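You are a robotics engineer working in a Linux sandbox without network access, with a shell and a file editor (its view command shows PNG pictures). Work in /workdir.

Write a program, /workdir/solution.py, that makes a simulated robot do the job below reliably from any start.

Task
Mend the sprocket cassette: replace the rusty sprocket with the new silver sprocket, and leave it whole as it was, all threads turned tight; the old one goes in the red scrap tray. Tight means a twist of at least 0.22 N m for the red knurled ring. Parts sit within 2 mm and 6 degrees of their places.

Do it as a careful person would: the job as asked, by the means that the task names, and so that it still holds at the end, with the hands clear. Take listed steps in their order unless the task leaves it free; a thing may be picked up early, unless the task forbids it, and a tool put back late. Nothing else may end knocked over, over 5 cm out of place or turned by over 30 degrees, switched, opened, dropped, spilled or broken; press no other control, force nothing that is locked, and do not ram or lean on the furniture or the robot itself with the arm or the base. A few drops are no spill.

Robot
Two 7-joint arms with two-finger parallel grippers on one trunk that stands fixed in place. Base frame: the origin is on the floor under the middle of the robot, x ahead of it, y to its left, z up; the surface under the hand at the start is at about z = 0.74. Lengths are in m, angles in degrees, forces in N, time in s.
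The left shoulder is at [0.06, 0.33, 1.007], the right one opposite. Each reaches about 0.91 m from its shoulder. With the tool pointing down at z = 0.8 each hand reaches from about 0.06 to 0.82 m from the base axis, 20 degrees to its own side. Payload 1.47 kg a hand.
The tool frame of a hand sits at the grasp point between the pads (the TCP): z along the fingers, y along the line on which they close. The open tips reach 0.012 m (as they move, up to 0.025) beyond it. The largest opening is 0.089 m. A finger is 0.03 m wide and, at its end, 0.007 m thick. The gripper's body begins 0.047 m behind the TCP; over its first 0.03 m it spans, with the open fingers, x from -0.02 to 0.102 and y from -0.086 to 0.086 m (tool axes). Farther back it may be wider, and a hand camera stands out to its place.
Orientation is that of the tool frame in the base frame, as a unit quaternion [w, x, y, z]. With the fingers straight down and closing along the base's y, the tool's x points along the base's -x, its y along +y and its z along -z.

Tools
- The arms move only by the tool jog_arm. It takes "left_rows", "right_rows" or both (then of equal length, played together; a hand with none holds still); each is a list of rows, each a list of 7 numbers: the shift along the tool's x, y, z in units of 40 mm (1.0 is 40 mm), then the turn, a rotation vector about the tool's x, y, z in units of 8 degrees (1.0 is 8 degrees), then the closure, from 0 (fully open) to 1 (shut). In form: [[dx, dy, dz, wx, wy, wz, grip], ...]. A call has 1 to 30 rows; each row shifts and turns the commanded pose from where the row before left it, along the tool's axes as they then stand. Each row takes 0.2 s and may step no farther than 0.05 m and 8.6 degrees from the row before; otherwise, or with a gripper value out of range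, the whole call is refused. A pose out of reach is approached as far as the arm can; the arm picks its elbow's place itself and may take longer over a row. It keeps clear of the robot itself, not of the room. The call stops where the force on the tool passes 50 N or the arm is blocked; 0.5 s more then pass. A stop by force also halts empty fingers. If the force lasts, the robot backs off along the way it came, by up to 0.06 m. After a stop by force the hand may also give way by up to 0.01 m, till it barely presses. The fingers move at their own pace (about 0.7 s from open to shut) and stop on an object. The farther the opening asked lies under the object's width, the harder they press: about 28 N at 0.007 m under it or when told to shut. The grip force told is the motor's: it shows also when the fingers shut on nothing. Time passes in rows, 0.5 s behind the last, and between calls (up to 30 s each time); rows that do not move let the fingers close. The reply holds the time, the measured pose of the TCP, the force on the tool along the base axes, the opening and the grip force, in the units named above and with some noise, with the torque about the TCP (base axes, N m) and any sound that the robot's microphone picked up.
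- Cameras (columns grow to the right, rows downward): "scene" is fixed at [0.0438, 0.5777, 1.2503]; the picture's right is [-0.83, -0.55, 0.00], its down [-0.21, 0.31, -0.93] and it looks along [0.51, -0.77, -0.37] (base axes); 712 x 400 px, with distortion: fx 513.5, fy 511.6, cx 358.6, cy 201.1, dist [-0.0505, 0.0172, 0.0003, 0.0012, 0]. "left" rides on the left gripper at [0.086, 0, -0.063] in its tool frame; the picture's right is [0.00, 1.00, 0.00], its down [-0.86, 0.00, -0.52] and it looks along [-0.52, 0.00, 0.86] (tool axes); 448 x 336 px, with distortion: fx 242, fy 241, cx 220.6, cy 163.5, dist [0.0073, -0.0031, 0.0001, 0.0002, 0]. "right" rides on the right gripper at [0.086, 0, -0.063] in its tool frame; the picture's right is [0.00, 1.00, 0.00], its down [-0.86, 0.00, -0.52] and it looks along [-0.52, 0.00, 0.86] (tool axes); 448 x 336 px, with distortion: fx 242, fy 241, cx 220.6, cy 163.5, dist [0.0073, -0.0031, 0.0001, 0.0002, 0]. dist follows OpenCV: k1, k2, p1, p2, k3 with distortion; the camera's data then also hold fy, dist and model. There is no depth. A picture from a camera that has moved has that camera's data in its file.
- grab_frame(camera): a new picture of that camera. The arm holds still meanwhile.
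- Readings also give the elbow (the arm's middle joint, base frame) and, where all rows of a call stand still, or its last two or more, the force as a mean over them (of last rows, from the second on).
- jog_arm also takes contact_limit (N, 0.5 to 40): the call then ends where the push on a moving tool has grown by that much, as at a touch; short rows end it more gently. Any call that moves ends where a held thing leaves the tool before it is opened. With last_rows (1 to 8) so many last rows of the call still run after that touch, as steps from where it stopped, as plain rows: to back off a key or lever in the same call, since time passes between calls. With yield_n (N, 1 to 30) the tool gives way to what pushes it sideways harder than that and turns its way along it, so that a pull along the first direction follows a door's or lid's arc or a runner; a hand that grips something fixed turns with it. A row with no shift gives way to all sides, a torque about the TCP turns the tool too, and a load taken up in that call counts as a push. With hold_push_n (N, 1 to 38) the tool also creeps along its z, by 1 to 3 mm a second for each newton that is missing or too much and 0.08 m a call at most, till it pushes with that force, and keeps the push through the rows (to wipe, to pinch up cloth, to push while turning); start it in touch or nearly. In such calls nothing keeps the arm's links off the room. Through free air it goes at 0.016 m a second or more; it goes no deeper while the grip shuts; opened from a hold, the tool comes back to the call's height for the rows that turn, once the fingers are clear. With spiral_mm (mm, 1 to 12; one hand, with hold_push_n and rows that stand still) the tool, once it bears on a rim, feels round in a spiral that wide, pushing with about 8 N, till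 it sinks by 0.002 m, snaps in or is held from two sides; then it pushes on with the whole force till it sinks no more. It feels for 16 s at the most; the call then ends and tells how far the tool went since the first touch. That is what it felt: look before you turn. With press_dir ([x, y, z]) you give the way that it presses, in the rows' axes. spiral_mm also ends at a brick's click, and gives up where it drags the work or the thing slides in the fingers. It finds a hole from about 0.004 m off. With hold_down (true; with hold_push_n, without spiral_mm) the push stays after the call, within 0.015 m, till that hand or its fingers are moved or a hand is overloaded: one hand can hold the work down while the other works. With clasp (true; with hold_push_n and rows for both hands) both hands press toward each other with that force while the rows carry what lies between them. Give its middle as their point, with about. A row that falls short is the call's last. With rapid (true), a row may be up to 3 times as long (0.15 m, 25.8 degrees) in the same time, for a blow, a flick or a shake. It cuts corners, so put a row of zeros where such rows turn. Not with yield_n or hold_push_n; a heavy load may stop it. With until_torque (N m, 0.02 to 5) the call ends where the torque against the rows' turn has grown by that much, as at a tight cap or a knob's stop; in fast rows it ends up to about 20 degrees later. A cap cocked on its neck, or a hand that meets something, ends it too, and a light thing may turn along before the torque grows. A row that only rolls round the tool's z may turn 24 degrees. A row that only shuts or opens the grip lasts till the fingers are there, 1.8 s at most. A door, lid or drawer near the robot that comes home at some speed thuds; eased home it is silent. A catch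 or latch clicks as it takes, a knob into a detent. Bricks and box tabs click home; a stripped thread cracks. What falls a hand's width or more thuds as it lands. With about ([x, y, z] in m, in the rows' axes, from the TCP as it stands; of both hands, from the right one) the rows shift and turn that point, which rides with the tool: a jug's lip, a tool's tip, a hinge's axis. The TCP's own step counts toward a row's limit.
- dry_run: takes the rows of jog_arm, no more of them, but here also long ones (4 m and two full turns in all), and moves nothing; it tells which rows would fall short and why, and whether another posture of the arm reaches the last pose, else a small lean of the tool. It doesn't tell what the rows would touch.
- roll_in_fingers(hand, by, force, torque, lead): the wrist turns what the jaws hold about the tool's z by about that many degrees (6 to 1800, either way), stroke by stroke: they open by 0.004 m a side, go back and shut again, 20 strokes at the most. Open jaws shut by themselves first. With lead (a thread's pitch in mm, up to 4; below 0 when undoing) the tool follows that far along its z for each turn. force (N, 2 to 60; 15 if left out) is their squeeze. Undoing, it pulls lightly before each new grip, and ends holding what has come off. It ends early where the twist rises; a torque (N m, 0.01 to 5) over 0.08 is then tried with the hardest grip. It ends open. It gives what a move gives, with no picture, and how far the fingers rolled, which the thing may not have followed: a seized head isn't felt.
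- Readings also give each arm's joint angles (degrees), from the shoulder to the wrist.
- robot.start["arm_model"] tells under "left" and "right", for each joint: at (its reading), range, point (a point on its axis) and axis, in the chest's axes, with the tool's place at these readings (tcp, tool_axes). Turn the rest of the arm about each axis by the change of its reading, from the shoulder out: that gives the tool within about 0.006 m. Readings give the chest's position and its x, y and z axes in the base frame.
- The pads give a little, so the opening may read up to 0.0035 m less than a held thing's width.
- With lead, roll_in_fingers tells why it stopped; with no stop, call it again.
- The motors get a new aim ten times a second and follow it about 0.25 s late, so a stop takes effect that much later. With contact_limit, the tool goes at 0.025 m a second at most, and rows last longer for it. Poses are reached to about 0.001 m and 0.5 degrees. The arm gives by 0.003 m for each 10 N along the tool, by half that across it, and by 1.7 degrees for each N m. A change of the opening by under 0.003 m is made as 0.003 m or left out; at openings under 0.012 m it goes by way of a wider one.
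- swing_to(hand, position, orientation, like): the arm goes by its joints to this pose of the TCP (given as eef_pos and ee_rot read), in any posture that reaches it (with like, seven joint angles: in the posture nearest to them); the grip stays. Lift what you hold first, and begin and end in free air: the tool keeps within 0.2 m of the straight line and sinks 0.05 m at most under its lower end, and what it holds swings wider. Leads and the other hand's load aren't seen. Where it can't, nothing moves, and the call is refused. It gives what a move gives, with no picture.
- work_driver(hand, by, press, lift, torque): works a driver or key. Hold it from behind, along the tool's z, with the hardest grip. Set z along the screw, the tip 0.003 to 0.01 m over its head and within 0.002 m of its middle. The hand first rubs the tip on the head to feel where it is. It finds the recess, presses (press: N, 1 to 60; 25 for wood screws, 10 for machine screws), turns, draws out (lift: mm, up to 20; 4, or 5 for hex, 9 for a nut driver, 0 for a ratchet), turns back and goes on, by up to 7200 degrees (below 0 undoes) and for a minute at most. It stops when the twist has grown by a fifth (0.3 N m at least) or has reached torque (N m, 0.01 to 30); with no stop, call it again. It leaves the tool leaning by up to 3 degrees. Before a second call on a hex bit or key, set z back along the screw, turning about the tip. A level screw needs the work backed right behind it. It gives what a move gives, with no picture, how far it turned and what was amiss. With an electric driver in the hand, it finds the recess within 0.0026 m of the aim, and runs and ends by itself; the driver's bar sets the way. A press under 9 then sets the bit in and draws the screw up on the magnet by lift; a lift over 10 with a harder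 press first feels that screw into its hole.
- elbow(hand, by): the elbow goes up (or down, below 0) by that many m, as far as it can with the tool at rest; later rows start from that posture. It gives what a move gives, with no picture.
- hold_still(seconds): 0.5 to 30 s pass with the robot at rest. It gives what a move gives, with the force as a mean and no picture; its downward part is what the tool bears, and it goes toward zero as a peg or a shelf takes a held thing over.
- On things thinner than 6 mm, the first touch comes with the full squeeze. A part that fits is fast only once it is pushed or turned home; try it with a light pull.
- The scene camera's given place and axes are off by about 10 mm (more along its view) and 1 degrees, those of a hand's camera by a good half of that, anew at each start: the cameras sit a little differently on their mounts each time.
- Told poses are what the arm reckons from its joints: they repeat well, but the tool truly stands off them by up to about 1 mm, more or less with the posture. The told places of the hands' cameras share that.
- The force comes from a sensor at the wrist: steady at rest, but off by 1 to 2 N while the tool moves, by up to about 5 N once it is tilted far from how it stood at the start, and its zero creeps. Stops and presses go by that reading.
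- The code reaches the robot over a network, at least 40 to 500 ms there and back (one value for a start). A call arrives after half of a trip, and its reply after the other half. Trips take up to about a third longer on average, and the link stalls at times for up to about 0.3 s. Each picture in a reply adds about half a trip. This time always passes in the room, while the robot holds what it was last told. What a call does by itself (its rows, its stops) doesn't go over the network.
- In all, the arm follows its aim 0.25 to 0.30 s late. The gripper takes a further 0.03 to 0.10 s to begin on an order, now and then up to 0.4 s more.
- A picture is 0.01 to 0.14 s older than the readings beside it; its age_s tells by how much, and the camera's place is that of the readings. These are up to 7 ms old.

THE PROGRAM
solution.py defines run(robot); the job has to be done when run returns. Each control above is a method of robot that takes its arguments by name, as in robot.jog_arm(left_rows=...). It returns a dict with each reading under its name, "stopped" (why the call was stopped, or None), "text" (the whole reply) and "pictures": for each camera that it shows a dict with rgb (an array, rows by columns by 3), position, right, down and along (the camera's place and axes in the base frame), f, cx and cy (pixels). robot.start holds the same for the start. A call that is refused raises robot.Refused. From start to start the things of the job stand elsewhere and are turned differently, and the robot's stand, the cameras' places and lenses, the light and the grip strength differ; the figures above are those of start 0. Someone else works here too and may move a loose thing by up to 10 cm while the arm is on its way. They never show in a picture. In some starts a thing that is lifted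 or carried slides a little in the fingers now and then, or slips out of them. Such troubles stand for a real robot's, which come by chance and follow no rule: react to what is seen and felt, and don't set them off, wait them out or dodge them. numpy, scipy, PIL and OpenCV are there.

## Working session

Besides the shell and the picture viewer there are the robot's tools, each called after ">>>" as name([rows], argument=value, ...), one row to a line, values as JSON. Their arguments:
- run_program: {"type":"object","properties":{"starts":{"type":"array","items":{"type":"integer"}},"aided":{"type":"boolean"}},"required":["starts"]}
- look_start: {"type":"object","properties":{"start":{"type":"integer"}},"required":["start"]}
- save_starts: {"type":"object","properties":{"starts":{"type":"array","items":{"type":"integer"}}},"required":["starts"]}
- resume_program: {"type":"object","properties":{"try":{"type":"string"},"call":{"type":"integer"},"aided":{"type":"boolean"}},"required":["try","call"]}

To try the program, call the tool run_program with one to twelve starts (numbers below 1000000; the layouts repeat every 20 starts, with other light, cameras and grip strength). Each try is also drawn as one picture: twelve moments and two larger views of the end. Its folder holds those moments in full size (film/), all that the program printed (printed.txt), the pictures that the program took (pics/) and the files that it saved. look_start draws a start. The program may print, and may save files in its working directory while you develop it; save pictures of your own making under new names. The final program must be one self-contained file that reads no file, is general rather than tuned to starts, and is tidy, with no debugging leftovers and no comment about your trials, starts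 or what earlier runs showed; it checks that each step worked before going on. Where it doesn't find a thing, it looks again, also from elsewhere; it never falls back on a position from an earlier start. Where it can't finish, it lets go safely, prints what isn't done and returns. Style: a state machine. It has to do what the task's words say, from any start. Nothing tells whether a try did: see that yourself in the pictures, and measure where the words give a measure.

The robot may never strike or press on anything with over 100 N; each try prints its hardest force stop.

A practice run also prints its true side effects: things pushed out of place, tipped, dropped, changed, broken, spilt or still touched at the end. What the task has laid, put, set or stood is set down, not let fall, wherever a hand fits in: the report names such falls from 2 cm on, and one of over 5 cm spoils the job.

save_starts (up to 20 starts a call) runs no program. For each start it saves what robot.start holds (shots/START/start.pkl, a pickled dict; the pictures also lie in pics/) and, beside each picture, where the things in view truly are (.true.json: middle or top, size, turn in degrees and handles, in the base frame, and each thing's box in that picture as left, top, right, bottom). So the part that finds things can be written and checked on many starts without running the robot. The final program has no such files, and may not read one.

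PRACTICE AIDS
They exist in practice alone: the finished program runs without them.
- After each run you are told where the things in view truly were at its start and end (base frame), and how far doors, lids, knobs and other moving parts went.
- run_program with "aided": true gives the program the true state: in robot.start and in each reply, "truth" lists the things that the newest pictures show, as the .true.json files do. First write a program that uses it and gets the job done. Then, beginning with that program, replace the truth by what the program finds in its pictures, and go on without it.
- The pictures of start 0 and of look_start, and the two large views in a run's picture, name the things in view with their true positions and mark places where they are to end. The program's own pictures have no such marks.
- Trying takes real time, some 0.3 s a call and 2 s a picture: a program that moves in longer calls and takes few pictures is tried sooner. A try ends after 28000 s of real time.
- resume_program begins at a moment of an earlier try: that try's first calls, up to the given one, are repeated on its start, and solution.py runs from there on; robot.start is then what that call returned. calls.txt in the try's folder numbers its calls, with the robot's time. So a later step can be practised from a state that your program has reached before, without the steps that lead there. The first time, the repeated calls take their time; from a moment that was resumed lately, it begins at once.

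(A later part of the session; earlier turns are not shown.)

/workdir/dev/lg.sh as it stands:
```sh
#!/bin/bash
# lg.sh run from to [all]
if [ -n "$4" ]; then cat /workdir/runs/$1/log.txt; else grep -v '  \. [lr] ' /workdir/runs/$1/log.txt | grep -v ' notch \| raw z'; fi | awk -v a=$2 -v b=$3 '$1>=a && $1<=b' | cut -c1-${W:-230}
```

```bash
cd /workdir && for s in 3 7 9 16; do echo == $s; awk '/STATE fit silver/{f=1} f{print} /STATE fetch gold/{if(f)exit}' runs/014_start$s/log.txt | grep -v "notch\|raw z" | cut -c1-330 | sed 's/roll [-0-9]* //' | sed -n '5,18p'; done
```

```text
== 3
 322.9    in hand silver sprocket offset [-0.9112 0.221 16.92] moved [0.5445 0.1631 0.1019] 0.4517 tilt [-0.0035 0.7703] q 0.9456 at [0.481 -0.0205 0.9263]
 324.8       . r #173 2 [479.40 -21.70 943.50] 9.98 off [0.2 -1.60 -0.4] F [0.4 0.7 -0.4] T [-0.1 0.07 0.] gap 58.90 27.70  
 326.6       . r #174 5 [478.90 -20.90 911.90] 9.98 off [-0.3 -0.8 -1.00] F [0.5 0.6 -0.1] T [-0.08 0.08 0.] gap 58.90 27.60  
 326.6    aim error [-0.2632 -0.7785 -0.9654] -0.0125
 328.7       . r #175 12 [479.50 -20.10 906.70] 9.98 off [0.3 0. 15.90] F [1.40 2.80 0.7] T [-0.05 -0.07 0.01] gap 58.90 27.60 STOP 
 328.7    lowered silver sprocket 0. short 12.84
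 329.7       . r #176 1 [479.80 -20.20 904.90] 9.98 off [0.3 -0.1 -1.80] F [2.60 3.70 1.70] T [-0.06 -0.07 0.02] gap 58.90 27.50  
 331.0       . r #177 1 [479.70 -20.30 904.90] 10.10 off [0.2 -0.2 0.2] F [2.50 4.50 -0.2] T [-0.12 -0.04 0.03] gap 58.90 27.60 STOP 
 331.0    pressed 11.04
 349.7       . r #178 1 [480.10 -19.70 893.60] 9.40 off [0.4 0.6 -11.30] F [-3.50 -5.00 11.10] T [0.08 0.05 0.23] gap 58.90 26.90  the right tool went since the first touch: [0.0003, 0.0006, -0.0006]
 351.0       . r #179 1 [480.20 -19.70 893.70] 9.40 off [0.1 0. 2.10] F [-1.50 -1.50 2.20] T [-0.08 0.03 0.] gap 58.90 27.20 STOP 
 351.0    spiralled -0.1688 [1.04 0.4215 -19.17]
 352.2       . r #180 1 [480.10 -18.10 893.40] 9.40 off [-0.1 1.60 -0.3] F [0. 0.6 -0.1] T [-0.08 0.01 0.] gap 72.00 0.  
 353.6       . r #181 2 [480.20 -18.90 906.90] 9.06 off [0. 0.8 0.3] F [0.2 0.7 0.1] T [-0.1 0.04 -0.01] gap 72.00 0.  
== 7
 272.1    in hand silver sprocket offset [-1.10 -0.1042 16.99] moved [0.4214 -0.223 0.0106] 0.031 tilt [-0.128 0.6338] q 0.9541 at [0.58 -0.0219 0.9268]
 273.3       . r #174 2 [579.90 -19.90 943.50] -50.57 off [-0.7 -0. -0.5] F [-0.1 -0.2 -0.1] T [0.06 -0.01 0.] gap 58.90 27.80  
 274.9       . r #175 5 [579.40 -19.90 912.10] -50.57 off [-1.20 -0. -0.9] F [-0.3 -0.5 0.] T [0.09 -0.04 0.] gap 58.90 27.30  
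 274.9    aim error [-1.23 -0.0276 -0.9304] -0.2405
 276.8       . r #176 12 [580.50 -20.20 904.90] -50.57 off [-0.1 -0.3 13.90] F [3.40 0. -1.10] T [0.06 -0.1 0.06] gap 58.90 27.90 STOP 
 276.8    lowered silver sprocket 0. short 10.88
 277.7       . r #177 1 [580.30 -20.20 903.00] -50.57 off [-0.2 0. -1.90] F [2.30 -0.3 0.7] T [0.03 -0.11 0.05] gap 58.90 27.90  
 278.7       . r #178 1 [580.60 -20.30 901.30] -50.57 off [0.1 -0.1 -1.60] F [3.40 -0.5 -1.50] T [0.13 -0.11 0.06] gap 58.90 27.40 STOP 
 278.7    pressed 7.28
 296.4       . r #179 1 [580.80 -20.10 893.30] -50.93 off [0.2 0.2 -8.00] F [-1.50 -10.80 6.80] T [0.01 -0.18 0.08] gap 58.90 28.00  the right tool went since the first touch: [0.0004, 0.0003, -0.0006]
 297.1       . r #180 1 [580.60 -20.20 893.30] -50.93 off [-0.2 -0.1 2.00] F [-0.3 -1.00 0.4] T [0.11 -0.05 0.01] gap 58.90 28.10 STOP 
 297.1    spiralled -0.7253 [-0.0294 -0.3276 -19.73]
 298.5       . r #181 1 [580.60 -20.20 893.30] -50.93 off [0. 0. 0.] F [-0.4 -0.5 0.] T [0.09 -0.05 0.] gap 72.10 0.  
 299.6       . r #182 2 [581.30 -20.20 906.90] -50.93 off [0.7 0. 0.2] F [-0.6 -0.4 -0.1] T [0.08 -0.09 0.] gap 72.10 0.2  
== 9
 298.1    in hand silver sprocket offset [-0.8688 0.5295 16.85] moved [0.3447 -0.2405 0.0784] -0.0366 tilt [0.3515 0.3001] q 0.9343 at [0.5802 0.0788 0.926]
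 299.6       . l #178 2 [578.20 79.70 944.10] 309.43 off [-0.4 -0.7 0.6] F [-0.1 0.3 -0.8] T [-0.03 0.01 0.] gap 58.70 28.00  
 301.3       . l #179 5 [578.70 80.10 912.10] 309.43 off [0.1 -0.3 -0.3] F [-0.1 0.4 -0.8] T [-0.06 0.02 0.01] gap 58.70 28.40  
 301.3    aim error [0.1242 -0.3434 -0.285] 0.0439
 303.1       . l #180 12 [579.00 79.80 905.30] 309.43 off [0.4 -0.6 15.60] F [1.00 -0.2 -1.20] T [-0.06 0.01 0.01] gap 58.70 28.00 STOP 
 303.1    lowered silver sprocket 0. short 11.91
 304.1       . l #181 1 [579.10 79.90 903.40] 309.43 off [0.1 0.1 -1.90] F [2.90 -0.2 0.2] T [-0.06 -0.06 0.01] gap 58.70 27.60  
 305.2       . l #182 1 [579.30 80.10 902.80] 309.43 off [0.3 0.3 -0.5] F [0.8 0.1 -1.10] T [-0.05 0. -0.01] gap 58.70 27.20 STOP 
 305.2    pressed 9.41
 310.6       . l #183 1 [580.00 79.90 893.30] 309.43 off [0.7 -0.2 -9.50] F [-0.3 0.3 0.4] T [-0.04 0.02 0.01] gap 58.70 27.50 STOP the left tool went since the first touch: [0.0009, -0.0002, -0.0002] | stopped in row 1 (left hand): it sank and bears again, or is held from two sides; the commanded pose is now the measur
 310.6    spiralled -0.0868 [1.42 -0.5434 -19.09]
 311.7       . l #184 1 [580.10 79.90 893.30] 309.43 off [0.1 0. 0.] F [-0.1 0.4 -0.4] T [-0.06 0.01 0.01] gap 72.00 0.  
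 312.9       . l #185 2 [580.50 79.70 906.00] 309.43 off [0.5 -0.2 -0.2] F [0.1 0.3 -0.8] T [-0.03 0.03 0.] gap 72.00 0.  
 314.0       . l #186 1 [580.50 79.70 905.90] 309.43 off [0.5 -0.2 -0.3] F [0. 0.3 -0.6] T [-0.03 0.04 0.01] gap 42.10 0.1  
== 16
 336.7    in hand silver sprocket offset [-0.5019 -0.159 16.22] moved [-0.1792 0.1189 0.0832] -0.1854 tilt [0.7178 -0.2699] q 0.95 at [0.6789 0.0788 0.9282]
 338.1       . l #210 2 [679.00 79.40 944.10] 269.51 off [-1.10 -0.8 -0.] F [0.3 -0.1 -0.3] T [0.02 0.05 0.] gap 58.80 27.00  
 339.8       . l #211 5 [679.10 79.60 912.30] 269.51 off [-1.00 -0.6 -0.1] F [0.1 0. -0.2] T [-0.02 0.02 0.01] gap 58.80 27.60  
 339.8    aim error [-1.04 -0.5526 -0.0573] -0.3191
 341.9       . l #212 12 [679.70 79.50 903.10] 269.51 off [-0.4 -0.7 13.70] F [1.00 -0.2 -0.6] T [-0.02 0.02 0.01] gap 58.80 27.70 STOP 
 341.9    lowered silver sprocket 0. short 9.74
 342.8       . l #213 1 [679.50 79.50 901.10] 269.51 off [-0.2 0. -2.00] F [2.70 -1.00 0.7] T [-0.03 0. 0.02] gap 58.80 27.80  
 343.9       . l #214 1 [679.80 79.50 900.20] 269.51 off [0.3 0. 1.10] F [1.10 -0.4 -0.5] T [0. 0.02 0.03] gap 58.80 27.10 STOP 
 343.9    pressed 6.84
 361.7       . l #215 1 [679.80 79.60 894.00] 268.87 off [0. 0.1 -6.20] F [9.10 -0.6 5.40] T [0. 0.04 0.05] gap 58.80 27.50  the left tool went since the first touch: [0.0002, -0.0001, 0.0001]
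 362.8       . l #216 1 [679.90 79.60 894.00] 268.87 off [0.1 -0. 2.00] F [1.00 -0.6 0.5] T [0. 0.05 0.03] gap 58.80 27.20 STOP 
 362.8    spiralled 0.6409 [-0.2382 -0.5526 -18.36]
 363.9       . l #217 1 [679.80 79.70 893.90] 268.87 off [-0.1 0.1 -0.1] F [0.2 0. 0.] T [0. 0.04 0.] gap 72.10 0.  
 365.0       . l #218 2 [679.60 79.50 906.80] 268.87 off [-0.3 -0.1 -0.] F [0.2 -0.1 0.1] T [0.01 0.03 0.] gap 72.10 0.1  
```

```bash
cd /workdir && W=260 dev/lg.sh 014_start1 400 470 all | sed 's/ T \[[^]]*\]//' | grep -v "notch\|raw z"; cat runs/014_start1/printed.txt | tail -22 | cut -c1-300
```

```text
 400.7       . l #235 2 [679.40 79.20 911.40] 89.68 off [-0.3 -0.1 -0.2] roll -81 F [0. 0.1 0.9] gap 42.50 0.  
 400.7 STATE fetch red ring #235
 402.1       . l #236 1 [679.40 79.20 911.50] 89.68 off [-0.3 -0.1 -0.1] roll -81 F [0.1 0.2 0.7] gap 88.90 0.1  
 403.4       . l #237 2 [679.10 79.60 940.20] 89.68 off [-0.6 0.3 0.1] roll -80 F [0.1 0.5 0.6] gap 88.90 0.  
 406.3       . l #238 10 [535.70 123.80 939.40] 23.65 off [-0.3 0.4 -0.7] roll -139 F [0.1 0.5 0.9] gap 88.90 0.1  
 408.1       . l #239 5 [535.10 124.20 821.80] 23.65 off [-0.9 0.8 -0.1] roll -145 F [0.1 0.2 1.10] gap 88.90 0.  
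 408.1       PIC 240 black sprocket [0.68, 0.08, 0.884] y-90.0 t0
 408.1    seen red ring [535.80 123.14 751.91] 0.0334 0.989 0.9638
 410.2       . l #241 1 [535.10 124.10 822.10] 23.65 off [-0.9 0.7 0.2] roll -145 F [0.1 0.2 1.10] gap 25.90 0.1  
 411.6       . l #242 3 [535.20 123.50 782.40] 23.77 off [-0.6 0.4 -0.4] roll -147 F [0. 0.1 0.8] gap 25.90 0.2  
 413.5       . l #243 7 [535.40 123.10 777.20] 23.65 off [-0.4 -0. 7.40] roll -147 F [0.2 0.6 1.60] gap 25.90 0.5 STOP 
 413.5    touch red ring found-expected 0.4357
 414.8       . l #244 2 [534.90 123.30 779.40] 23.65 off [-0.5 0.2 0.2] roll -146 F [0.2 0.2 0.9] gap 25.90 0.1  
 416.2       . l #245 1 [535.00 123.60 779.40] 23.65 off [-0.4 0.5 0.2] roll -146 F [0.3 0.2 0.9] gap 51.80 0.  
 418.2       . l #246 6 [534.80 123.20 767.90] 23.77 off [-0.7 0.2 -0.4] roll -147 F [0.2 0.1 1.00] gap 51.80 0.  
 419.4       . l #247 1 [534.80 123.20 768.00] 23.77 off [-0.7 0.2 -0.3] roll -147 F [0.4 0.3 1.30] gap 38.90 27.60  
 421.5       . l #248 6 [535.00 123.20 780.10] 23.65 off [-0.5 0.2 -0.2] roll -146 F [0. 0.1 0.5] gap 38.90 27.80  
 422.8       . l #249 2 [534.70 123.60 812.40] 23.65 off [-0.8 0.6 0.1] roll -144 F [0.2 0.3 0.6] gap 38.90 27.80  
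 422.8       PIC 250 red knurled ring [0.536, 0.124, 0.79] y126.0 t0
 422.8    in hand red ring offset [0.2932 -0.3854 15.65] moved [-0.852 -0.2966 0.0057] -2.49 tilt [-0.6283 -0.1476] q 1.00 at [0.5346 0.1231 0.7967]
 422.8 STATE fit red ring #250
 425.1       . l #251 5 [535.40 123.10 940.80] 23.77 off [-0.1 0.1 0.7] roll -138 F [0.2 0.2 0.7] gap 38.90 27.70  
 427.3       . l #252 7 [656.30 87.00 943.00] 32.41 off [-23.20 7.30 -0.1] roll -135 F [-0.1 0.2 1.20] gap 28.10 0.1 STOP heard: thud | stopped in row 6 (left hand): the held thing left the tool; the commanded pose is now the measured one
 427.3 HEARD heard: thud | stopped in row 6 (left hand): the held thing left the tool; the commanded pose is now the measured one
 427.3 PRINT the red ring slipped out of the fingers
 427.3 STATE note_loss red ring #252
 428.7       . l #253 1 [656.30 87.00 942.90] 32.41 off [0. 0. -0.1] roll -135 F [-0.1 0.4 0.8] gap 88.90 0.  
 428.7       PIC 254 red knurled ring [0.578, 0.101, 0.746] y114.0 t0
 428.7 STATE fetch red ring #255
 430.8       . l #256 2 [680.00 79.50 949.50] 32.41 off [0.5 -0.2 -0.6] roll -134 F [0. 0.2 0.8] gap 88.90 0.  
 430.8       PIC 257 
 430.8    on hub None
 433.3       . l #258 6 [579.50 86.40 1019.50] 28.24 off [-0. -0.6 -0.] roll -133 F [-0.1 0.1 1.00] gap 88.90 0.1  
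 433.3       PIC 259 
 436.5       . l #260 8 [579.80 102.90 821.80] 17.95 off [0.2 0.2 0.1] roll -150 F [0.2 0.2 1.10] gap 88.90 0.  
 436.5       PIC 261 
 436.5    seen red ring [577.89 100.79 751.72] -1.22 0.6563 0.9833
 438.4       . l #262 1 [579.80 102.70 821.60] 17.95 off [0.2 0. -0.1] roll -150 F [0.1 0.1 1.00] gap 25.90 0.  
 439.9       . l #263 3 [577.80 101.30 782.30] 17.95 off [-0.1 0.5 -0.3] roll -150 F [0. 0.2 1.10] gap 25.90 0.1  
 441.8       . l #264 7 [578.30 101.20 777.00] 17.95 off [0.4 0.4 7.40] roll -150 F [0.1 0.2 1.40] gap 25.90 0.2 STOP 
 441.8    touch red ring found-expected 0.4252
 443.1       . l #265 2 [578.10 101.30 779.10] 17.95 off [-0.2 0.1 0.1] roll -150 F [0.1 0.2 1.00] gap 25.90 0.  
 444.5       . l #266 1 [578.10 101.30 779.20] 17.95 off [-0.2 0.1 0.2] roll -150 F [0.1 0.1 1.10] gap 50.80 0.  
 446.5       . l #267 6 [577.40 100.90 768.20] 17.95 off [-0.2 0.2 0.1] roll -151 F [0.2 0. 1.10] gap 50.80 0.  
 447.8       . l #268 1 [577.30 100.90 768.20] 17.95 off [-0.3 0.2 0.1] roll -151 F [0.2 0.2 1.30] gap 39.60 28.20  
 449.8       . l #269 6 [577.30 101.20 780.10] 17.95 off [-0.3 0.5 0.] roll -150 F [-0.1 0.2 0.6] gap 39.60 27.80  
 451.1       . l #270 2 [577.00 100.80 812.40] 17.95 off [-0.6 0.1 0.3] roll -149 F [0.1 0. 0.9] gap 39.60 28.10  
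 451.1       PIC 271 red knurled ring [0.578, 0.101, 0.791] y114.0 t0
 451.1    in hand red ring offset [-0.6576 -0.3029 16.06] moved [0.5428 0.1029 0.0049] 0.1402 tilt [-0.0996 -0.6433] q 1.00 at [0.5778 0.1007 0.7963]
 451.1 STATE fit red ring #271
 453.4       . l #272 5 [576.80 101.30 940.50] 17.95 off [-0.8 0.6 0.4] roll -145 F [0.1 0.1 0.9] gap 39.60 27.90  
 454.9       . l #273 5 [660.40 82.80 943.60] 30.60 off [-19.10 3.10 0.5] roll -136 F [0.2 -0.1 1.20] gap 26.60 0.1 STOP heard: thud | stopped in row 4 (left hand): the held thing left the tool; the commanded pose is now the measured one
 454.9 HEARD heard: thud | stopped in row 4 (left hand): the held thing left the tool; the commanded pose is now the measured one
 454.9 PRINT the red ring slipped out of the fingers
 454.9 STATE note_loss red ring #273
 456.3       . l #274 1 [660.20 82.80 943.20] 30.60 off [-0.2 0. -0.4] roll -135 F [0. 0.2 1.00] gap 88.60 0.  heard: thud
 456.3 HEARD heard: thud
 456.3       PIC 275 red knurled ring [0.172, 0.001, 0.052] y-42.0 t180
 456.3 STATE fetch red ring #276
 458.5       . l #277 2 [679.50 79.80 949.90] 31.32 off [-0. 0.1 -0.2] roll -134 F [0.1 0.2 1.10] gap 88.60 0.1  
 458.5       PIC 278 
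 458.5    on hub None
 461.0       . l #279 6 [579.20 82.60 1019.00] 26.82 off [-0.3 -0.2 -0.5] roll -133 F [0.2 0.3 1.00] gap 88.60 0.1  
 461.0       PIC 280 
 461.0 PRINT the red ring lies out of reach
 461.0 STATE fetch red ring #280
 461.0 PRINT the red ring lies out of reach
 461.0 STATE fetch red ring #280
 461.0 PRINT the red ring lies out of reach
 461.0 STATE fetch red ring #280
 461.0 PRINT the red ring lies out of reach
 461.0 STATE fetch red ring #280
 461.0 PRINT the red ring lies out of reach
 461.0 STATE fetch red ring #280
 461.0 PRINT the red ring lies out of reach
 461.0 STATE give_up red ring #280
 466.0       . l #281 12 [298.90 400.30 1119.20] 39.99 off [-1.10 0.3 -0.8] roll -128 F [0.2 0. 0.9] gap 88.60 0.1  
 466.0 PRINT Not done: the red ring is not on the hub; the ring is not tightened.
427s the red ring slipped out of the fingers
455s the red ring slipped out of the fingers
461s the red ring lies out of reach
461s the red ring lies out of reach
461s the red ring lies out of reach
461s the red ring lies out of reach
461s the red ring lies out of reach
461s the red ring lies out of reach
466s Not done: the red ring is not on the hub; the ring is not tightened.
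```

View /workdir/runs/014_start1/film.png

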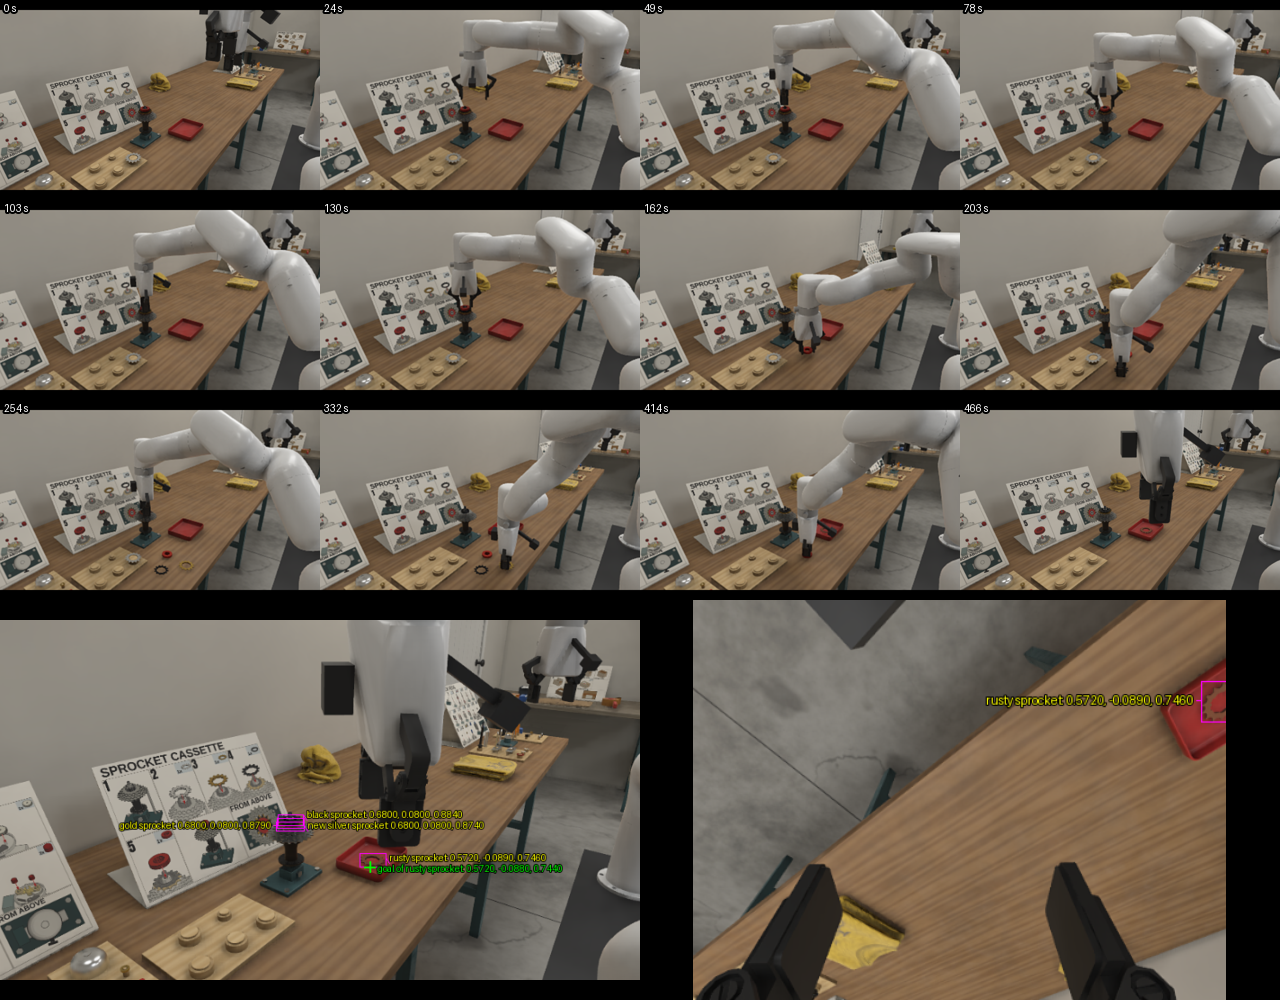

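```bash
cd /workdir && W=230 dev/lg.sh 014_start6 188 222 all | sed 's/ T \[[^]]*\]//; s/roll [-0-9]* //' | grep -v "notch\|raw z"; echo; echo START 5; grep -n "sticks" runs/014_start5/log.txt; awk '/sticks/{print p3; print p2; print p1; print} {p3=p2;p2=p1;p1=$0}' runs/014_start5/log.txt | cut -c1-250
```

```text
 188.1       . r #120 5 [529.50 -70.80 899.60] -29.91 off [-0.4 -0.2 0.1] F [-0.1 -0.1 0.] gap 67.50 0.1  
 189.3       . r #121 1 [529.70 -70.40 899.90] -29.91 off [-0.2 0.2 0.4] F [1.00 1.50 0.3] gap 54.90 27.40  
 191.4       . r #122 7 [529.70 -70.40 913.10] -29.91 off [-0.2 0.2 0.6] F [-0.1 -0.1 -0.4] gap 54.90 27.70  
 192.4       . r #123 2 [529.60 -70.70 941.20] -30.27 off [-0.3 -0.1 0.5] F [-0.1 0. -0.5] gap 54.90 27.70  
 192.4       PIC 124 gold sprocket [0.53, -0.07, 0.92] y-90.0 t0
 192.4    in hand gold sprocket offset [0.5211 -0.2646 18.07] moved [-0.6185 0.3174 -0.0579] -120.17 tilt [0.1234 0.6414] q 0.8236 at [0.529 -0.0706 0.9231]
 192.4    hub yaw 270.04
 192.4 STATE lay_down gold sprocket #124
 195.0       . r #125 8 [401.30 -226.10 939.80] -0.6875 off [-0.6 0.5 -0.9] F [0.1 0. -0.5] gap 43.50 0.1 STOP heard: thud | stopped in row 8 (right hand): the held thing left the tool; the commanded pos
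 195.0 HEARD heard: thud | stopped in row 8 (right hand): the held thing left the tool; the commanded pose is now the measured one
 195.0 PRINT the gold sprocket slipped out of the fingers
 195.0 STATE note_loss gold sprocket #125
 196.2       . r #126 1 [401.30 -225.60 940.00] -0.573 off [0. 0.5 0.2] F [0. 0. 0.] gap 88.80 0.1  
 196.2       PIC 127 gold sprocket [0.411, -0.2, 0.742] y-73.0 t0
 196.2 STATE fetch gold sprocket #128
 198.9       . r #129 8 [529.50 -70.00 950.80] -0.1146 off [-0.4 0.6 0.1] F [-0.3 0. -0.1] gap 88.80 0.  
 198.9       PIC 130 
 198.9    on hub None
 202.2       . r #131 10 [340.70 -225.80 1020.70] -0.2292 off [-0.6 -0.2 0.6] F [0.1 0.2 -0.3] gap 88.80 0.  
 202.2       PIC 132 
 204.9       . r #133 5 [411.30 -201.00 940.40] 0.9167 off [-0.4 0.5 -0.3] F [0. 0. -0.3] gap 88.80 0.1  
 206.8       . r #134 6 [411.50 -201.40 814.60] 0.9167 off [-0.2 0.1 0.3] F [0. 0.3 -0.3] gap 88.80 0.1  
 206.8       PIC 135 
 206.8    seen gold sprocket [410.67 -200.94 744.90] -72.98 0.1304 0.9498
 208.2       . r #136 1 [411.20 -201.30 814.30] 0.9167 off [-0.5 0.2 -0.] F [0. 0.1 -0.1] gap 42.00 0.1  
 209.5       . r #137 3 [410.30 -200.70 774.20] 7.22 off [-0.4 0.2 -0.4] F [0.1 0. 0.1] gap 42.00 0.  
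 211.3       . r #138 7 [410.50 -200.50 768.80] 7.22 off [-0.2 0.4 7.20] F [-0.2 0. 0.2] gap 42.00 0.1 STOP 
 211.3    touch gold sprocket found-expected 0.2277
 212.3       . r #139 2 [410.50 -200.70 770.90] 7.22 off [0. -0.2 0.1] F [0. -0.3 -0.3] gap 42.00 0.  
 213.4       . r #140 1 [410.40 -200.70 770.90] 7.22 off [-0.1 -0.2 0.1] F [-0.3 -0.3 -0.2] gap 68.10 0.1  
 215.1       . r #141 5 [410.60 -201.60 762.80] 7.22 off [0.1 -0.7 0.1] F [0.1 0. -0.2] gap 68.10 0.1  
 216.1       . r #142 1 [410.50 -201.60 762.90] 7.22 off [-0. -0.7 0.2] F [0.1 0. 0.3] gap 54.90 27.80  
 218.0       . r #143 6 [410.30 -201.00 774.60] 7.22 off [-0.2 -0.1 -0.1] F [0.1 -0.1 -0.6] gap 54.90 27.90  
 219.0       . r #144 2 [410.10 -201.20 805.30] 7.22 off [-0.4 -0.3 0.2] F [-0.2 -0.2 -0.5] gap 54.90 28.00  
 219.0       PIC 145 gold sprocket [0.411, -0.201, 0.785] y-73.0 t0
 219.0    in hand gold sprocket offset [-0.7016 -0.3962 17.87] moved [0.8214 -0.8823 -0.0914] 0.0993 tilt [-0.3846 0.3055] q 0.8471 at [0.411 -0.2015 0.7874]
 219.0 STATE lay_down gold sprocket #145
 220.9       . r #146 5 [409.40 -201.20 941.10] 7.22 off [-1.10 -0.3 0.4] F [0.1 -0.2 -0.3] gap 54.90 28.00  
 221.9       . r #147 2 [400.80 -227.00 940.70] -0.6875 off [-1.10 -0.4 -0.] F [0. -0.2 -0.4] gap 54.90 27.90  

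START 5
183: 233.6 PRINT the rusty sprocket sticks on the hub
196: 248.1 PRINT the rusty sprocket sticks on the hub
 230.3       . r #141 1 [529.90 -70.20 894.40] -30.13 off [0.2 -0.1 0.] roll 85 F [0.9 1.20 0.2] T [0.07 -0.04 -0.01] gap 58.80 27.90  
 232.5       . r #142 9 [530.20 -70.00 898.00] -30.13 off [0.5 0.1 -14.40] roll 86 F [0.6 0.8 -0.4] T [0.05 -0.06 -0.01] gap 58.80 27.70 STOP 
 233.6       . r #143 1 [530.10 -70.00 897.90] -30.13 off [-0.1 0. -0.1] roll 86 F [-0.2 -0.3 0.2] T [0.04 -0.03 0.] gap 71.10 0.1  
 233.6 PRINT the rusty sprocket sticks on the hub
 244.8       . r #151 1 [529.70 -69.90 894.50] -30.13 off [0. 0.2 0.3] roll 86 F [1.20 1.10 0.4] T [0.04 0.02 0.01] gap 58.80 27.80  
 246.9       . r #152 9 [529.60 -70.10 898.70] -30.13 off [-0.1 0. -13.50] roll 86 F [-0.2 -0.2 -0.3] T [0.03 -0.02 0.01] gap 58.80 26.90 STOP 
 248.1       . r #153 1 [529.60 -70.20 898.50] -30.13 off [0. -0.1 -0.2] roll 86 F [-0.2 -0.3 0.] T [0.04 -0.03 0.] gap 71.10 0.2  
 248.1 PRINT the rusty sprocket sticks on the hub
```

```bash
cd /workdir && W=250 dev/lg.sh 014_start8 370 500 all | sed 's/roll [-0-9]* //' | grep -v "notch\|raw z"
```

```text
 370.7       . l #226 2 [429.10 196.20 804.90] 42.71 off [-0.1 0.5 -0.3] F [0.6 -0.4 0.4] T [0.07 0.07 0.01] gap 50.70 27.40  
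 370.7       PIC 227 black sprocket [0.429, 0.196, 0.784] y-157.0 t0
 370.7    in hand black sprocket offset [-0.2846 -0.0419 17.95] moved [0.3023 0.1302 -0.1326] 0.0609 tilt [-0.4173 -0.2471] q 0.7616 at [0.4294 0.1964 0.7869]
 370.7 STATE fit black sprocket #227
 372.7       . l #228 5 [428.90 195.20 941.40] 42.71 off [-0.3 -0.5 0.7] F [0.2 -0.7 0.3] T [0.13 0.01 0.01] gap 50.70 27.90  
 375.4       . l #229 10 [629.50 79.20 943.40] 109.79 off [-0.5 -0.7 -0.3] F [0.1 -0.4 0.2] T [0.08 0.01 0.] gap 50.70 28.10  
 375.4       PIC 230 black sprocket [0.629, 0.08, 0.928] y-90.0 t3
 375.4    in hand black sprocket offset [-2.45 -0.1768 14.81] moved [-0.6114 2.08 3.15] 0.0499 tilt [-2.57 -1.26] q 0.5832 at [0.6289 0.0816 0.9286]
 376.9       . l #231 2 [629.60 77.30 943.30] 109.79 off [-1.10 -0.2 -0.4] F [0.5 -0.1 0.7] T [0.04 0.06 0.01] gap 50.70 27.80  
 378.6       . l #232 5 [630.00 77.20 910.10] 109.79 off [-0.7 -0.3 -0.5] F [0.2 -0.2 1.00] T [0.04 0.02 0.01] gap 50.70 27.60  
 378.6    aim error [-0.7103 -0.3017 -0.4503] -0.1713
 380.3       . l #233 7 [630.30 76.80 905.00] 109.79 off [-0.4 -0.7 7.00] F [0.3 0. 0.8] T [0.05 0.08 0.] gap 50.70 28.30 STOP 
 380.3    lowered black sprocket 0. short 3.45
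 381.1       . l #234 1 [630.30 76.90 905.00] 109.79 off [0. 0.1 0.] F [-0.1 0.5 3.80] T [0.12 0.17 0.] gap 50.70 28.50  
 382.2       . l #235 1 [630.30 76.90 904.70] 109.79 off [0. 0.1 1.70] F [0.6 -0.4 0.6] T [0.09 0.07 0.] gap 50.70 27.50 STOP 
 382.2    pressed 3.15
 390.2       . l #236 1 [622.10 78.60 904.30] 109.54 off [-8.20 1.70 -0.4] F [1.30 -0.8 1.30] T [0.07 0.05 0.] gap 50.70 27.70 STOP the left tool went since the first touch: [-0.0084, 0.0017, -0.0003] | stopped in row 1 (left hand): it sank 
 390.2    spiralled 2.72 [-8.61 1.10 -6.25]
 391.3       . l #237 1 [622.10 78.60 904.20] 109.54 off [0. 0. -0.1] F [0.4 -0.4 0.8] T [0.09 0.04 0.01] gap 64.00 0.1  
 392.6       . l #238 3 [629.30 79.60 940.40] 109.63 off [-0.7 -0.3 -0.3] F [0.5 -0.4 0.5] T [0.08 0.07 0.] gap 64.00 0.2  
 393.6       . l #239 1 [629.30 79.70 940.40] 109.63 off [-0.7 -0.2 -0.3] F [0.3 -0.4 0.5] T [0.08 0.03 0.] gap 42.20 0.1  
 394.9       . l #240 3 [629.70 80.30 916.10] 109.63 off [-0.3 0.4 -0.3] F [0.5 -0.4 0.8] T [0.08 0.06 0.01] gap 42.20 0.1  
 396.7       . l #241 7 [630.10 80.00 911.10] 109.63 off [0.1 0.1 7.70] F [0.5 -0.1 1.60] T [0.06 0.07 0.] gap 42.20 0.3 STOP 
 396.7    touch black sprocket found-expected 0.7055
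 397.8       . l #242 2 [629.90 79.90 913.20] 109.63 off [-0.2 -0.1 0.1] F [0.6 -0.4 0.5] T [0.07 0.05 0.01] gap 42.20 0.1  
 397.8 STATE fetch red ring #242
 399.1       . l #243 1 [629.90 79.90 913.10] 109.63 off [-0.2 -0.1 0.] F [0.5 -0.3 0.6] T [0.05 0.05 0.] gap 88.80 0.  
 400.2       . l #244 2 [629.40 79.70 940.30] 109.63 off [-0.7 -0.3 -0.4] F [0.3 -0.2 0.7] T [0.06 0.03 0.] gap 88.80 0.1  
 403.9       . l #245 15 [471.30 115.60 940.00] -0.3438 off [-0.2 0.6 -0.7] F [0.4 -0.3 1.10] T [0.08 0.05 0.] gap 88.80 0.1  
 405.6       . l #246 5 [470.70 115.60 822.20] -0.3438 off [-0.8 0.6 -0.3] F [0.4 -0.5 1.10] T [0.1 0.04 0.] gap 88.80 0.  
 405.6       PIC 247 black sprocket [0.625, 0.079, 0.887] y-96.0 t9
 405.6    seen red ring [472.84 114.44 751.47] 3.10 0.9002 0.9345
 407.5       . l #248 1 [470.80 115.70 822.50] -0.3438 off [-0.7 0.7 -0.] F [0.4 -0.6 1.10] T [0.11 0.05 0.01] gap 25.50 0.1  
 409.0       . l #249 4 [472.90 115.40 782.10] -0.3438 off [0.1 1.00 -0.2] F [0.5 -0.3 0.9] T [0.07 0.06 0.01] gap 25.50 0.1  
 411.1       . l #250 7 [472.70 115.20 769.20] -0.3438 off [-0.1 0.8 -0.1] F [0.3 -0.2 1.00] T [0.04 0.02 0.01] gap 25.50 0.  
 411.1    touch red ring found-expected -7.14
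 412.1       . l #251 2 [472.60 115.40 770.30] -0.3438 off [-0.2 1.00 -0.9] F [0.4 -0.3 1.00] T [0.06 0.04 0.] gap 25.50 0.1  
 413.4       . l #252 3 [472.30 114.70 813.70] -0.3438 off [-0.5 0.3 -0.6] F [0.4 -0.3 0.6] T [0.06 0.04 0.] gap 25.50 0.  
 413.4 PRINT the red ring is not where it was seen
 413.4 STATE fetch red ring #252
 414.9       . l #253 1 [472.50 115.00 813.90] -0.3438 off [-0.3 0.6 -0.4] F [0.3 0. 0.7] T [0.02 0.02 0.] gap 88.40 0.1  
 416.0       . l #254 2 [472.30 115.40 821.10] 0.2292 off [-0.5 1.00 -0.4] F [0.2 -0.5 0.6] T [0.08 0.02 0.] gap 88.40 0.1  
 416.0       PIC 255 red knurled ring [0.519, 0.092, 0.746] y95.0 t0
 417.7       . l #256 4 [472.60 114.70 940.60] 0.1146 off [-0.2 0.3 -0.1] F [0.6 -0.2 0.6] T [0.04 0.07 0.] gap 88.40 0.1  
 419.4       . l #257 5 [412.40 115.00 1019.50] -0.2292 off [-0.4 0.6 -0.6] F [-0.1 -0.2 0.6] T [0.04 -0.03 0.01] gap 88.40 0.  
 419.4       PIC 258 
 419.4 STATE fetch red ring #258
 421.8       . l #259 6 [518.90 93.10 940.10] -0.9167 off [0. 0.7 -0.6] F [0.3 -0.4 0.9] T [0.08 0.02 0.01] gap 88.40 0.1  
 423.5       . l #260 5 [519.20 92.60 821.70] -0.9167 off [0.3 0.2 -0.8] F [0.5 -0.3 1.00] T [0.06 0.04 0.] gap 88.40 0.1  
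 423.5       PIC 261 
 423.5    seen red ring [519.94 91.78 751.68] -1.03 0.2077 0.9917
 425.2       . l #262 1 [519.10 92.60 822.10] -0.9167 off [0.2 0.2 -0.4] F [0.2 0. 1.10] T [0.02 0.01 0.] gap 26.30 0.  
 426.5       . l #263 3 [519.60 92.30 781.80] -0.9167 off [-0.3 0.5 -0.7] F [0.4 -0.3 0.9] T [0.07 0.04 0.01] gap 26.30 0.  
 428.1       . l #264 7 [519.70 92.20 777.50] -0.9167 off [-0.2 0.4 8.00] F [0.5 -0.2 1.40] T [0.05 0.05 0.01] gap 26.30 0.1 STOP 
 428.1    touch red ring found-expected 0.9755
 429.2       . l #265 2 [519.60 92.00 779.80] -0.9167 off [-0.1 -0.2 0.3] F [0.5 0. 0.4] T [0.02 0.05 0.] gap 26.30 0.1  
 430.5       . l #266 1 [519.60 92.00 779.80] -0.9167 off [-0.1 -0.2 0.3] F [0.4 -0.1 0.8] T [0.03 0.05 0.] gap 51.10 0.  
 431.8       . l #267 6 [519.70 91.70 779.50] -0.9167 off [0.4 -0.1 10.90] F [0.4 -0.3 1.10] T [0.03 0.06 0.] gap 51.10 0.8 STOP 
 431.8 PRINT the fingers do not get round the red ring
 431.8 STATE fetch red ring #267
 433.1       . l #268 1 [519.80 92.20 779.40] -0.9167 off [0.1 0.5 -0.1] F [0.6 0.1 0.9] T [0.01 0.08 0.01] gap 88.80 0.1  
 434.3       . l #269 3 [519.90 92.80 821.90] -0.2292 off [-0. 1.00 0.2] F [0.4 -0.4 0.5] T [0.08 0.03 0.] gap 88.80 0.  
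 434.3       PIC 270 rusty sprocket [0.512, -0.052, 0.746] y-115.0 t0; red scrap tray [0.512, -0.051, 0.752] y-59.0 t0
 434.3    seen red ring [520.33 91.50 751.11] 0.7544 0.3668 0.9786
 435.9       . l #271 1 [520.00 92.70 821.90] -0.2292 off [0.1 0.9 0.2] F [0.5 -0.2 0.7] T [0.04 0.05 0.] gap 25.50 0.1  
 437.1       . l #272 3 [520.20 92.30 781.60] -0.2292 off [-0.1 0.8 -0.4] F [0.5 -0.4 1.10] T [0.07 0.06 0.01] gap 25.50 0.  
 438.8       . l #273 7 [520.40 92.30 777.80] -0.1146 off [0.1 0.8 8.80] F [0.4 -0.3 1.00] T [0.05 0.05 0.] gap 25.50 0. STOP 
 438.8    touch red ring found-expected 1.82
 439.9       . l #274 2 [520.40 92.30 779.60] -0.2292 off [0. 0. -0.2] F [0.4 -0.3 0.8] T [0.05 0.05 0.01] gap 25.50 0.  
 440.9       . l #275 1 [520.40 92.30 779.60] -0.2292 off [0. 0. -0.2] F [0.3 -0.5 0.8] T [0.09 0.03 0.01] gap 51.40 0.1  
 442.8       . l #276 6 [518.90 91.80 768.60] -0.2292 off [-0.2 0.3 -0.3] F [0.5 -0.2 0.7] T [0.05 0.05 0.01] gap 51.40 0.1  
 443.9       . l #277 1 [518.90 91.90 768.60] -0.2292 off [-0.2 0.4 -0.3] F [0.3 -0.3 1.20] T [0.07 0.04 0.01] gap 39.60 27.60  
 445.8       . l #278 6 [519.50 91.30 780.50] -0.2292 off [0.4 -0.2 -0.4] F [0.4 -0.3 0.5] T [0.05 0.04 0.01] gap 39.60 28.00  
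 446.9       . l #279 2 [519.20 91.40 813.20] -0.2292 off [0.1 -0.1 0.3] F [0.3 -0.5 0.8] T [0.09 0.04 0.01] gap 39.60 28.10  
 446.9       PIC 280 red knurled ring [0.519, 0.091, 0.791] y95.0 t0
 446.9    in hand red ring offset [0.2263 -0.2227 15.75] moved [-0.4089 0.1413 -0.0816] -0.5398 tilt [-0.5456 -0.1431] q 0.9956 at [0.519 0.0911 0.7974]
 446.9 STATE fit red ring #280
 448.8       . l #281 5 [519.20 91.70 940.90] -0.1146 off [0.1 0.2 0.2] F [0.6 -0.3 0.6] T [0.06 0.06 0.] gap 39.60 28.40  
 450.5       . l #282 5 [629.60 79.90 943.60] -0.2292 off [-0.4 0. -0.1] F [0.2 -0.1 0.6] T [0.04 0.02 0.01] gap 39.60 27.70  
 450.5       PIC 283 red knurled ring [0.63, 0.08, 0.921] y95.0 t0
 450.5    in hand red ring offset [-0.2312 -0.6168 15.76] moved [0.4559 -0.3959 -0.002] 1.65 tilt [-0.192 -1.52] q 0.7485 at [0.6299 0.0793 0.9278]
 451.8       . l #284 2 [629.80 81.30 943.70] -0.2292 off [-0. 0.8 -0.] F [0.4 -0.3 0.6] T [0.07 0.05 0.01] gap 39.60 27.90  
 453.3       . l #285 4 [629.80 81.10 920.60] -0.1146 off [-0. 0.6 -0.3] F [0.5 0.1 1.10] T [0.02 0.04 0.01] gap 39.60 27.80  
 453.3    aim error [-0.0098 0.6133 -0.3002] 0.1146
 454.7       . l #286 4 [629.80 80.80 919.80] -0.2292 off [-0. 0.3 6.60] F [0.5 -0.3 1.20] T [0.08 0.05 0.01] gap 39.60 28.00 STOP 
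 454.7    lowered red ring 0. short 2.90
 455.5       . l #287 1 [629.80 80.70 919.80] -0.1146 off [0. -0.1 0.] F [-0.2 0.4 4.00] T [0.07 0.04 0.02] gap 39.60 27.90  
 456.6       . l #288 1 [629.80 80.70 919.80] -0.2292 off [-0. -0.1 2.00] F [0.3 -0.1 1.30] T [0.05 0.03 0.01] gap 39.60 28.20 STOP 
 456.6    pressed 2.90
 467.0       . l #289 1 [628.90 80.00 914.30] -0.4584 off [-0.9 -0.7 -5.50] F [0.7 -0.3 1.10] T [0.09 0.06 0.02] gap 38.90 27.20 STOP the left tool went since the first touch: [-0.001, -0.0006, -0.0057] | stopped in row 1 (left hand): it sa
 467.0    spiralled -2.60 [-0.9098 -0.4867 -6.60]
 468.1       . l #290 1 [628.90 80.00 914.30] -0.4584 off [0. 0. 0.] F [0.8 -0.7 0.8] T [0.12 0.09 0.01] gap 50.70 0.  
 469.2       . l #291 2 [628.90 79.30 932.30] -0.4584 off [0. -0.7 0.3] F [0.6 -0.4 0.8] T [0.07 0.07 0.01] gap 51.10 0.1  
 470.2       . l #292 1 [628.60 79.70 931.10] -0.4584 off [-0.3 -0.3 -0.9] F [0.1 -0.4 0.7] T [0.07 0.01 0.01] gap 25.90 0.1  
 471.3       . l #293 2 [630.10 79.50 931.70] -0.4584 off [0.1 -0.4 -0.3] F [0.2 -0.7 0.8] T [0.11 0.01 0.01] gap 25.90 0.  
 473.2       . l #294 7 [630.30 79.60 926.30] -0.4584 off [0.3 -0.3 7.30] F [0.2 -0.7 1.30] T [0.13 0.04 0.01] gap 25.90 0.1 STOP 
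 473.2    touch red ring found-expected 0.3
 474.2       . l #295 2 [630.10 79.80 928.30] -0.4584 off [-0.2 0.2 0.] F [0.5 -0.5 0.8] T [0.1 0.05 0.] gap 25.90 0.  
 474.2 STATE screw_down red ring #295
 475.3       . l #296 2 [630.40 79.50 930.30] -0.4584 off [0.1 -0.1 -0.5] F [0.1 -0.5 0.4] T [0.1 0. 0.] gap 25.90 0.1  
 476.4       . l #297 2 [630.40 79.60 930.20] -0.4584 off [0.4 -0.3 -0.6] F [0.2 -0.4 0.6] T [0.08 0.02 0.] gap 25.90 0.  
 478.1       . l #298 9 [629.90 79.70 926.20] -0.4584 off [-0.1 -0.2 12.40] F [0.2 -0.8 1.10] T [0.14 0.03 0.01] gap 25.90 0.1 STOP 
 478.1    touch red ring found-expected 3.40
 479.2       . l #299 2 [629.80 79.70 928.20] -0.4584 off [-0.1 0. 0.] F [0.4 -0.5 0.4] T [0.08 0.05 0.01] gap 25.90 0.2  
 480.3       . l #300 1 [629.80 79.80 928.20] -0.4584 off [-0.1 0.1 0.] F [0.4 -1.00 0.3] T [0.16 0.04 0.01] gap 50.00 0.1  
 483.5       . l #301 12 [630.30 80.10 928.30] 264.16 off [0.4 0.4 0.1] F [0.4 -0.7 0.7] T [0.12 0.04 0.01] gap 50.00 0.1  
 485.2       . l #302 5 [629.50 80.00 914.00] 264.09 off [-0.5 0.1 0.3] F [0.1 -0.7 1.00] T [0.13 0.01 0.01] gap 50.00 0.1  
 486.3       . l #303 1 [629.70 79.90 914.30] 264.09 off [-0.3 0. 0.6] F [1.40 -0.9 0.9] T [0.11 0.03 0.] gap 39.60 28.10  
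 489.4       . l #304 12 [630.00 80.20 913.20] 1.26 off [-0. 0.3 0.3] F [0.4 -1.00 3.20] T [0.16 0.06 0.04] gap 39.60 27.80  
 490.5       . l #305 1 [630.00 80.00 911.90] 1.26 off [-0. 0.1 -1.00] F [0. -0.8 0.8] T [0.14 0. 0.01] gap 50.30 0.  
 493.6       . l #306 12 [630.30 79.70 912.10] 260.51 off [0.3 -0.2 -0.8] F [0.3 -0.8 0.9] T [0.13 0.02 0.] gap 50.30 0.1  
 494.6       . l #307 2 [630.10 80.00 913.60] 260.18 off [0.1 0.1 -0.1] F [0.3 -0.9 0.8] T [0.14 0.02 0.] gap 50.30 0.1  
 495.7       . l #308 1 [629.90 80.10 913.60] 260.18 off [-0.1 0.2 -0.1] F [-0.1 -0.7 1.00] T [0.14 0.06 0.] gap 39.60 28.30  
 498.8       . l #309 12 [630.00 80.10 912.60] 0.8021 off [-0. 0.2 -0.3] F [0.1 -1.00 3.00] T [0.14 0.05 0.03] gap 39.60 27.90  
 499.9       . l #310 1 [629.80 80.30 912.10] 0.8021 off [-0.2 0.4 -0.8] F [0.3 -0.8 0.8] T [0.15 0.02 0.01] gap 50.30 0.1  
```

```bash
cd /workdir && for s in 0 3 5 6 7 8 9 16; do echo "== $s: $(grep -c 'STATE tighten' runs/014_start$s/log.txt) passes, $(grep 'STATE tighten\|STATE finish' runs/014_start$s/log.txt | awk '{printf "%s ",$1}')"; awk '/STATE screw_down/{f=1} f&&/STOP/&&/torque|twist/{print} /STATE tighten/{exit}' runs/014_start$s/log.txt | cut -c1-260 | sed 's/roll [-0-9]* //'; grep "  twist " runs/014_start$s/log.txt | head -96 | awk '{printf "%.2f ",$4} END{print ""}'; awk '/STATE tighten/{f=1} f&&/gap 3[89]/{print $0; exit}' runs/014_start$s/log.txt | grep -o "gap.*"; done
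```

```text
== 0: 1 passes, 495.4 634.8 
 487.4       . r #316 11 [529.80 -70.30 913.70] -131.07 off [-0.8 -0.7 0.5] F [-1.10 -1.20 0.] T [-0.13 -0.14 -0.29] gap 39.30 27.90 STOP stopped in row 8 (right hand): the torque grew by the amount asked; the commanded pose is now the measured one
0.23 0.09 0.21 0.03 0.13 -0.05 -0.07 0.00 0.10 0.28 0.06 0.20 -0.05 0.00 0.22 0.16 0.02 0.04 0.19 
gap 39.50 27.90  
== 3: 1 passes, 615.2 816.3 
 606.4       . r #324 11 [480.00 -20.00 913.10] -128.56 off [-0. -0.3 -0.1] F [0.7 1.10 -0.5] T [-0.18 -0.01 -0.42] gap 39.20 27.90 STOP stopped in row 8 (right hand): the torque grew by the amount asked; the commanded pose is now the measured one
0.19 0.06 0.17 0.11 0.15 0.07 -0.01 0.01 -0.06 -0.14 0.11 0.03 0.26 0.17 0.13 0.01 0.18 0.07 0.04 0.05 0.11 0.16 
gap 39.20 27.80  
== 5: 1 passes, 538.5 598.6 
 530.2       . r #336 11 [529.90 -70.40 913.10] -138.16 off [0.2 -0.3 -0.2] F [0.1 -0.7 -0.3] T [0. -0.02 -0.18] gap 39.40 26.70 STOP stopped in row 8 (right hand): the torque grew by the amount asked; the commanded pose is now the measured one
0.28 0.08 0.18 0.06 -0.10 -0.12 0.10 0.30 
gap 39.40 28.30  
== 6: 1 passes, 521.7 652.9 
 514.4       . r #346 11 [529.70 -70.20 912.70] -138.78 off [-0.2 0.4 -0.3] F [-0.9 -0.8 -0.1] T [0.02 0.05 -0.31] gap 39.60 27.60 STOP stopped in row 8 (right hand): the torque grew by the amount asked; the commanded pose is now the measured one
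0.08 0.16 0.39 0.19 0.16 -0.00 0.11 -0.09 0.05 -0.01 -0.06 0.13 0.35 0.05 0.13 0.17 0.19 0.21 0.13 0.15 0.01 0.02 
gap 39.30 27.90  
== 7: 2 passes, 508.5 737.7 838.9 
 501.4       . r #321 12 [581.20 -20.60 913.80] -151.04 off [-0. 0.2 0.6] F [0.1 0.3 0.9] T [0.02 0.05 -0.13] gap 39.20 27.20 STOP stopped in row 7 (right hand): the torque grew by the amount asked; the commanded pose is now the measured one
0.12 -0.02 -0.05 -0.17 0.03 0.20 0.31 0.17 0.31 0.18 0.21 -0.03 0.13 0.01 0.08 0.15 0.28 0.30 0.16 0.21 0.17 0.13 0.18 -0.15 0.05 0.15 0.02 0.08 0.23 0.19 0.31 0.27 0.14 0.07 -0.03 0.10 0.05 0.23 0.11 0.26 0.08 0.06 0.14 -0.09 -0.08 0.03 0.08 0.14 0.01 -0.03 -0.07 0.11 0.22 0.10 0.04 0.03 0.22 0.13 -0.01 -0.04 -0.01 0.06 0.09 
gap 39.70 27.90  
== 8: 1 passes, 579.8 641.5 
 572.0       . l #350 12 [630.10 80.10 912.90] 186.54 off [0.1 0.2 -0.] F [1.00 0.1 0.8] T [0.06 0.01 -0.29] gap 40.00 27.20 STOP stopped in row 5 (left hand): the torque grew by the amount asked; the commanded pose is now the measured one
0.10 0.08 0.16 0.01 -0.16 0.00 0.26 0.19 
gap 39.60 27.40  
== 9: 1 passes, 557.3 626.7 
 549.2       . l #328 12 [580.50 80.50 912.90] 217.56 off [1.00 0.4 0.2] F [0.6 0. -0.3] T [-0.23 -0.09 -0.12] gap 38.90 27.80 STOP stopped in row 6 (left hand): the torque grew by the amount asked; the commanded pose is now the measured one
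0.06 0.03 0.11 0.08 0.02 0.08 0.25 0.08 0.06 
gap 39.20 27.70  
== 16: 5 passes, 606.5 853.5 1079.8 1327.3 1589.6 1724.7 
 598.6       . l #362 12 [680.10 80.00 913.20] 118.92 off [0.1 0.3 -0.1] F [0.2 -0.3 0.1] T [-0.02 0.11 -0.06] gap 39.20 27.50 STOP stopped in row 10 (left hand): the torque grew by the amount asked; the commanded pose is now the measured one
0.24 0.12 0.11 -0.01 -0.05 -0.05 -0.02 0.20 0.16 0.33 0.24 0.33 0.03 0.18 0.16 0.07 -0.05 0.05 0.22 0.07 0.34 0.24 0.22 0.19 0.01 0.13 -0.12 0.06 0.11 0.21 0.23 0.15 0.19 0.20 0.02 0.07 0.05 -0.11 -0.13 0.11 0.22 0.20 0.07 0.14 0.01 0.00 0.05 -0.16 0.24 0.05 0.04 0.11 0.01 0.07 -0.19 -0.04 0.14 0.10 0.24 0.08 0.08 -0.02 0.01 0.13 -0.14 0.05 0.16 0.29 0.30 0.13 0.27 0.23 -0.02 0.09 -0.01 -0.04 0.12 0.16 0.27 0.18 0.23 0.15 0.00 0.01 -0.18 -0.03 -0.07 0.10 0.28 0.13 0.07 0.07 -0.03 -0.06 -0.10 -0.10 
gap 39.50 27.70  
```

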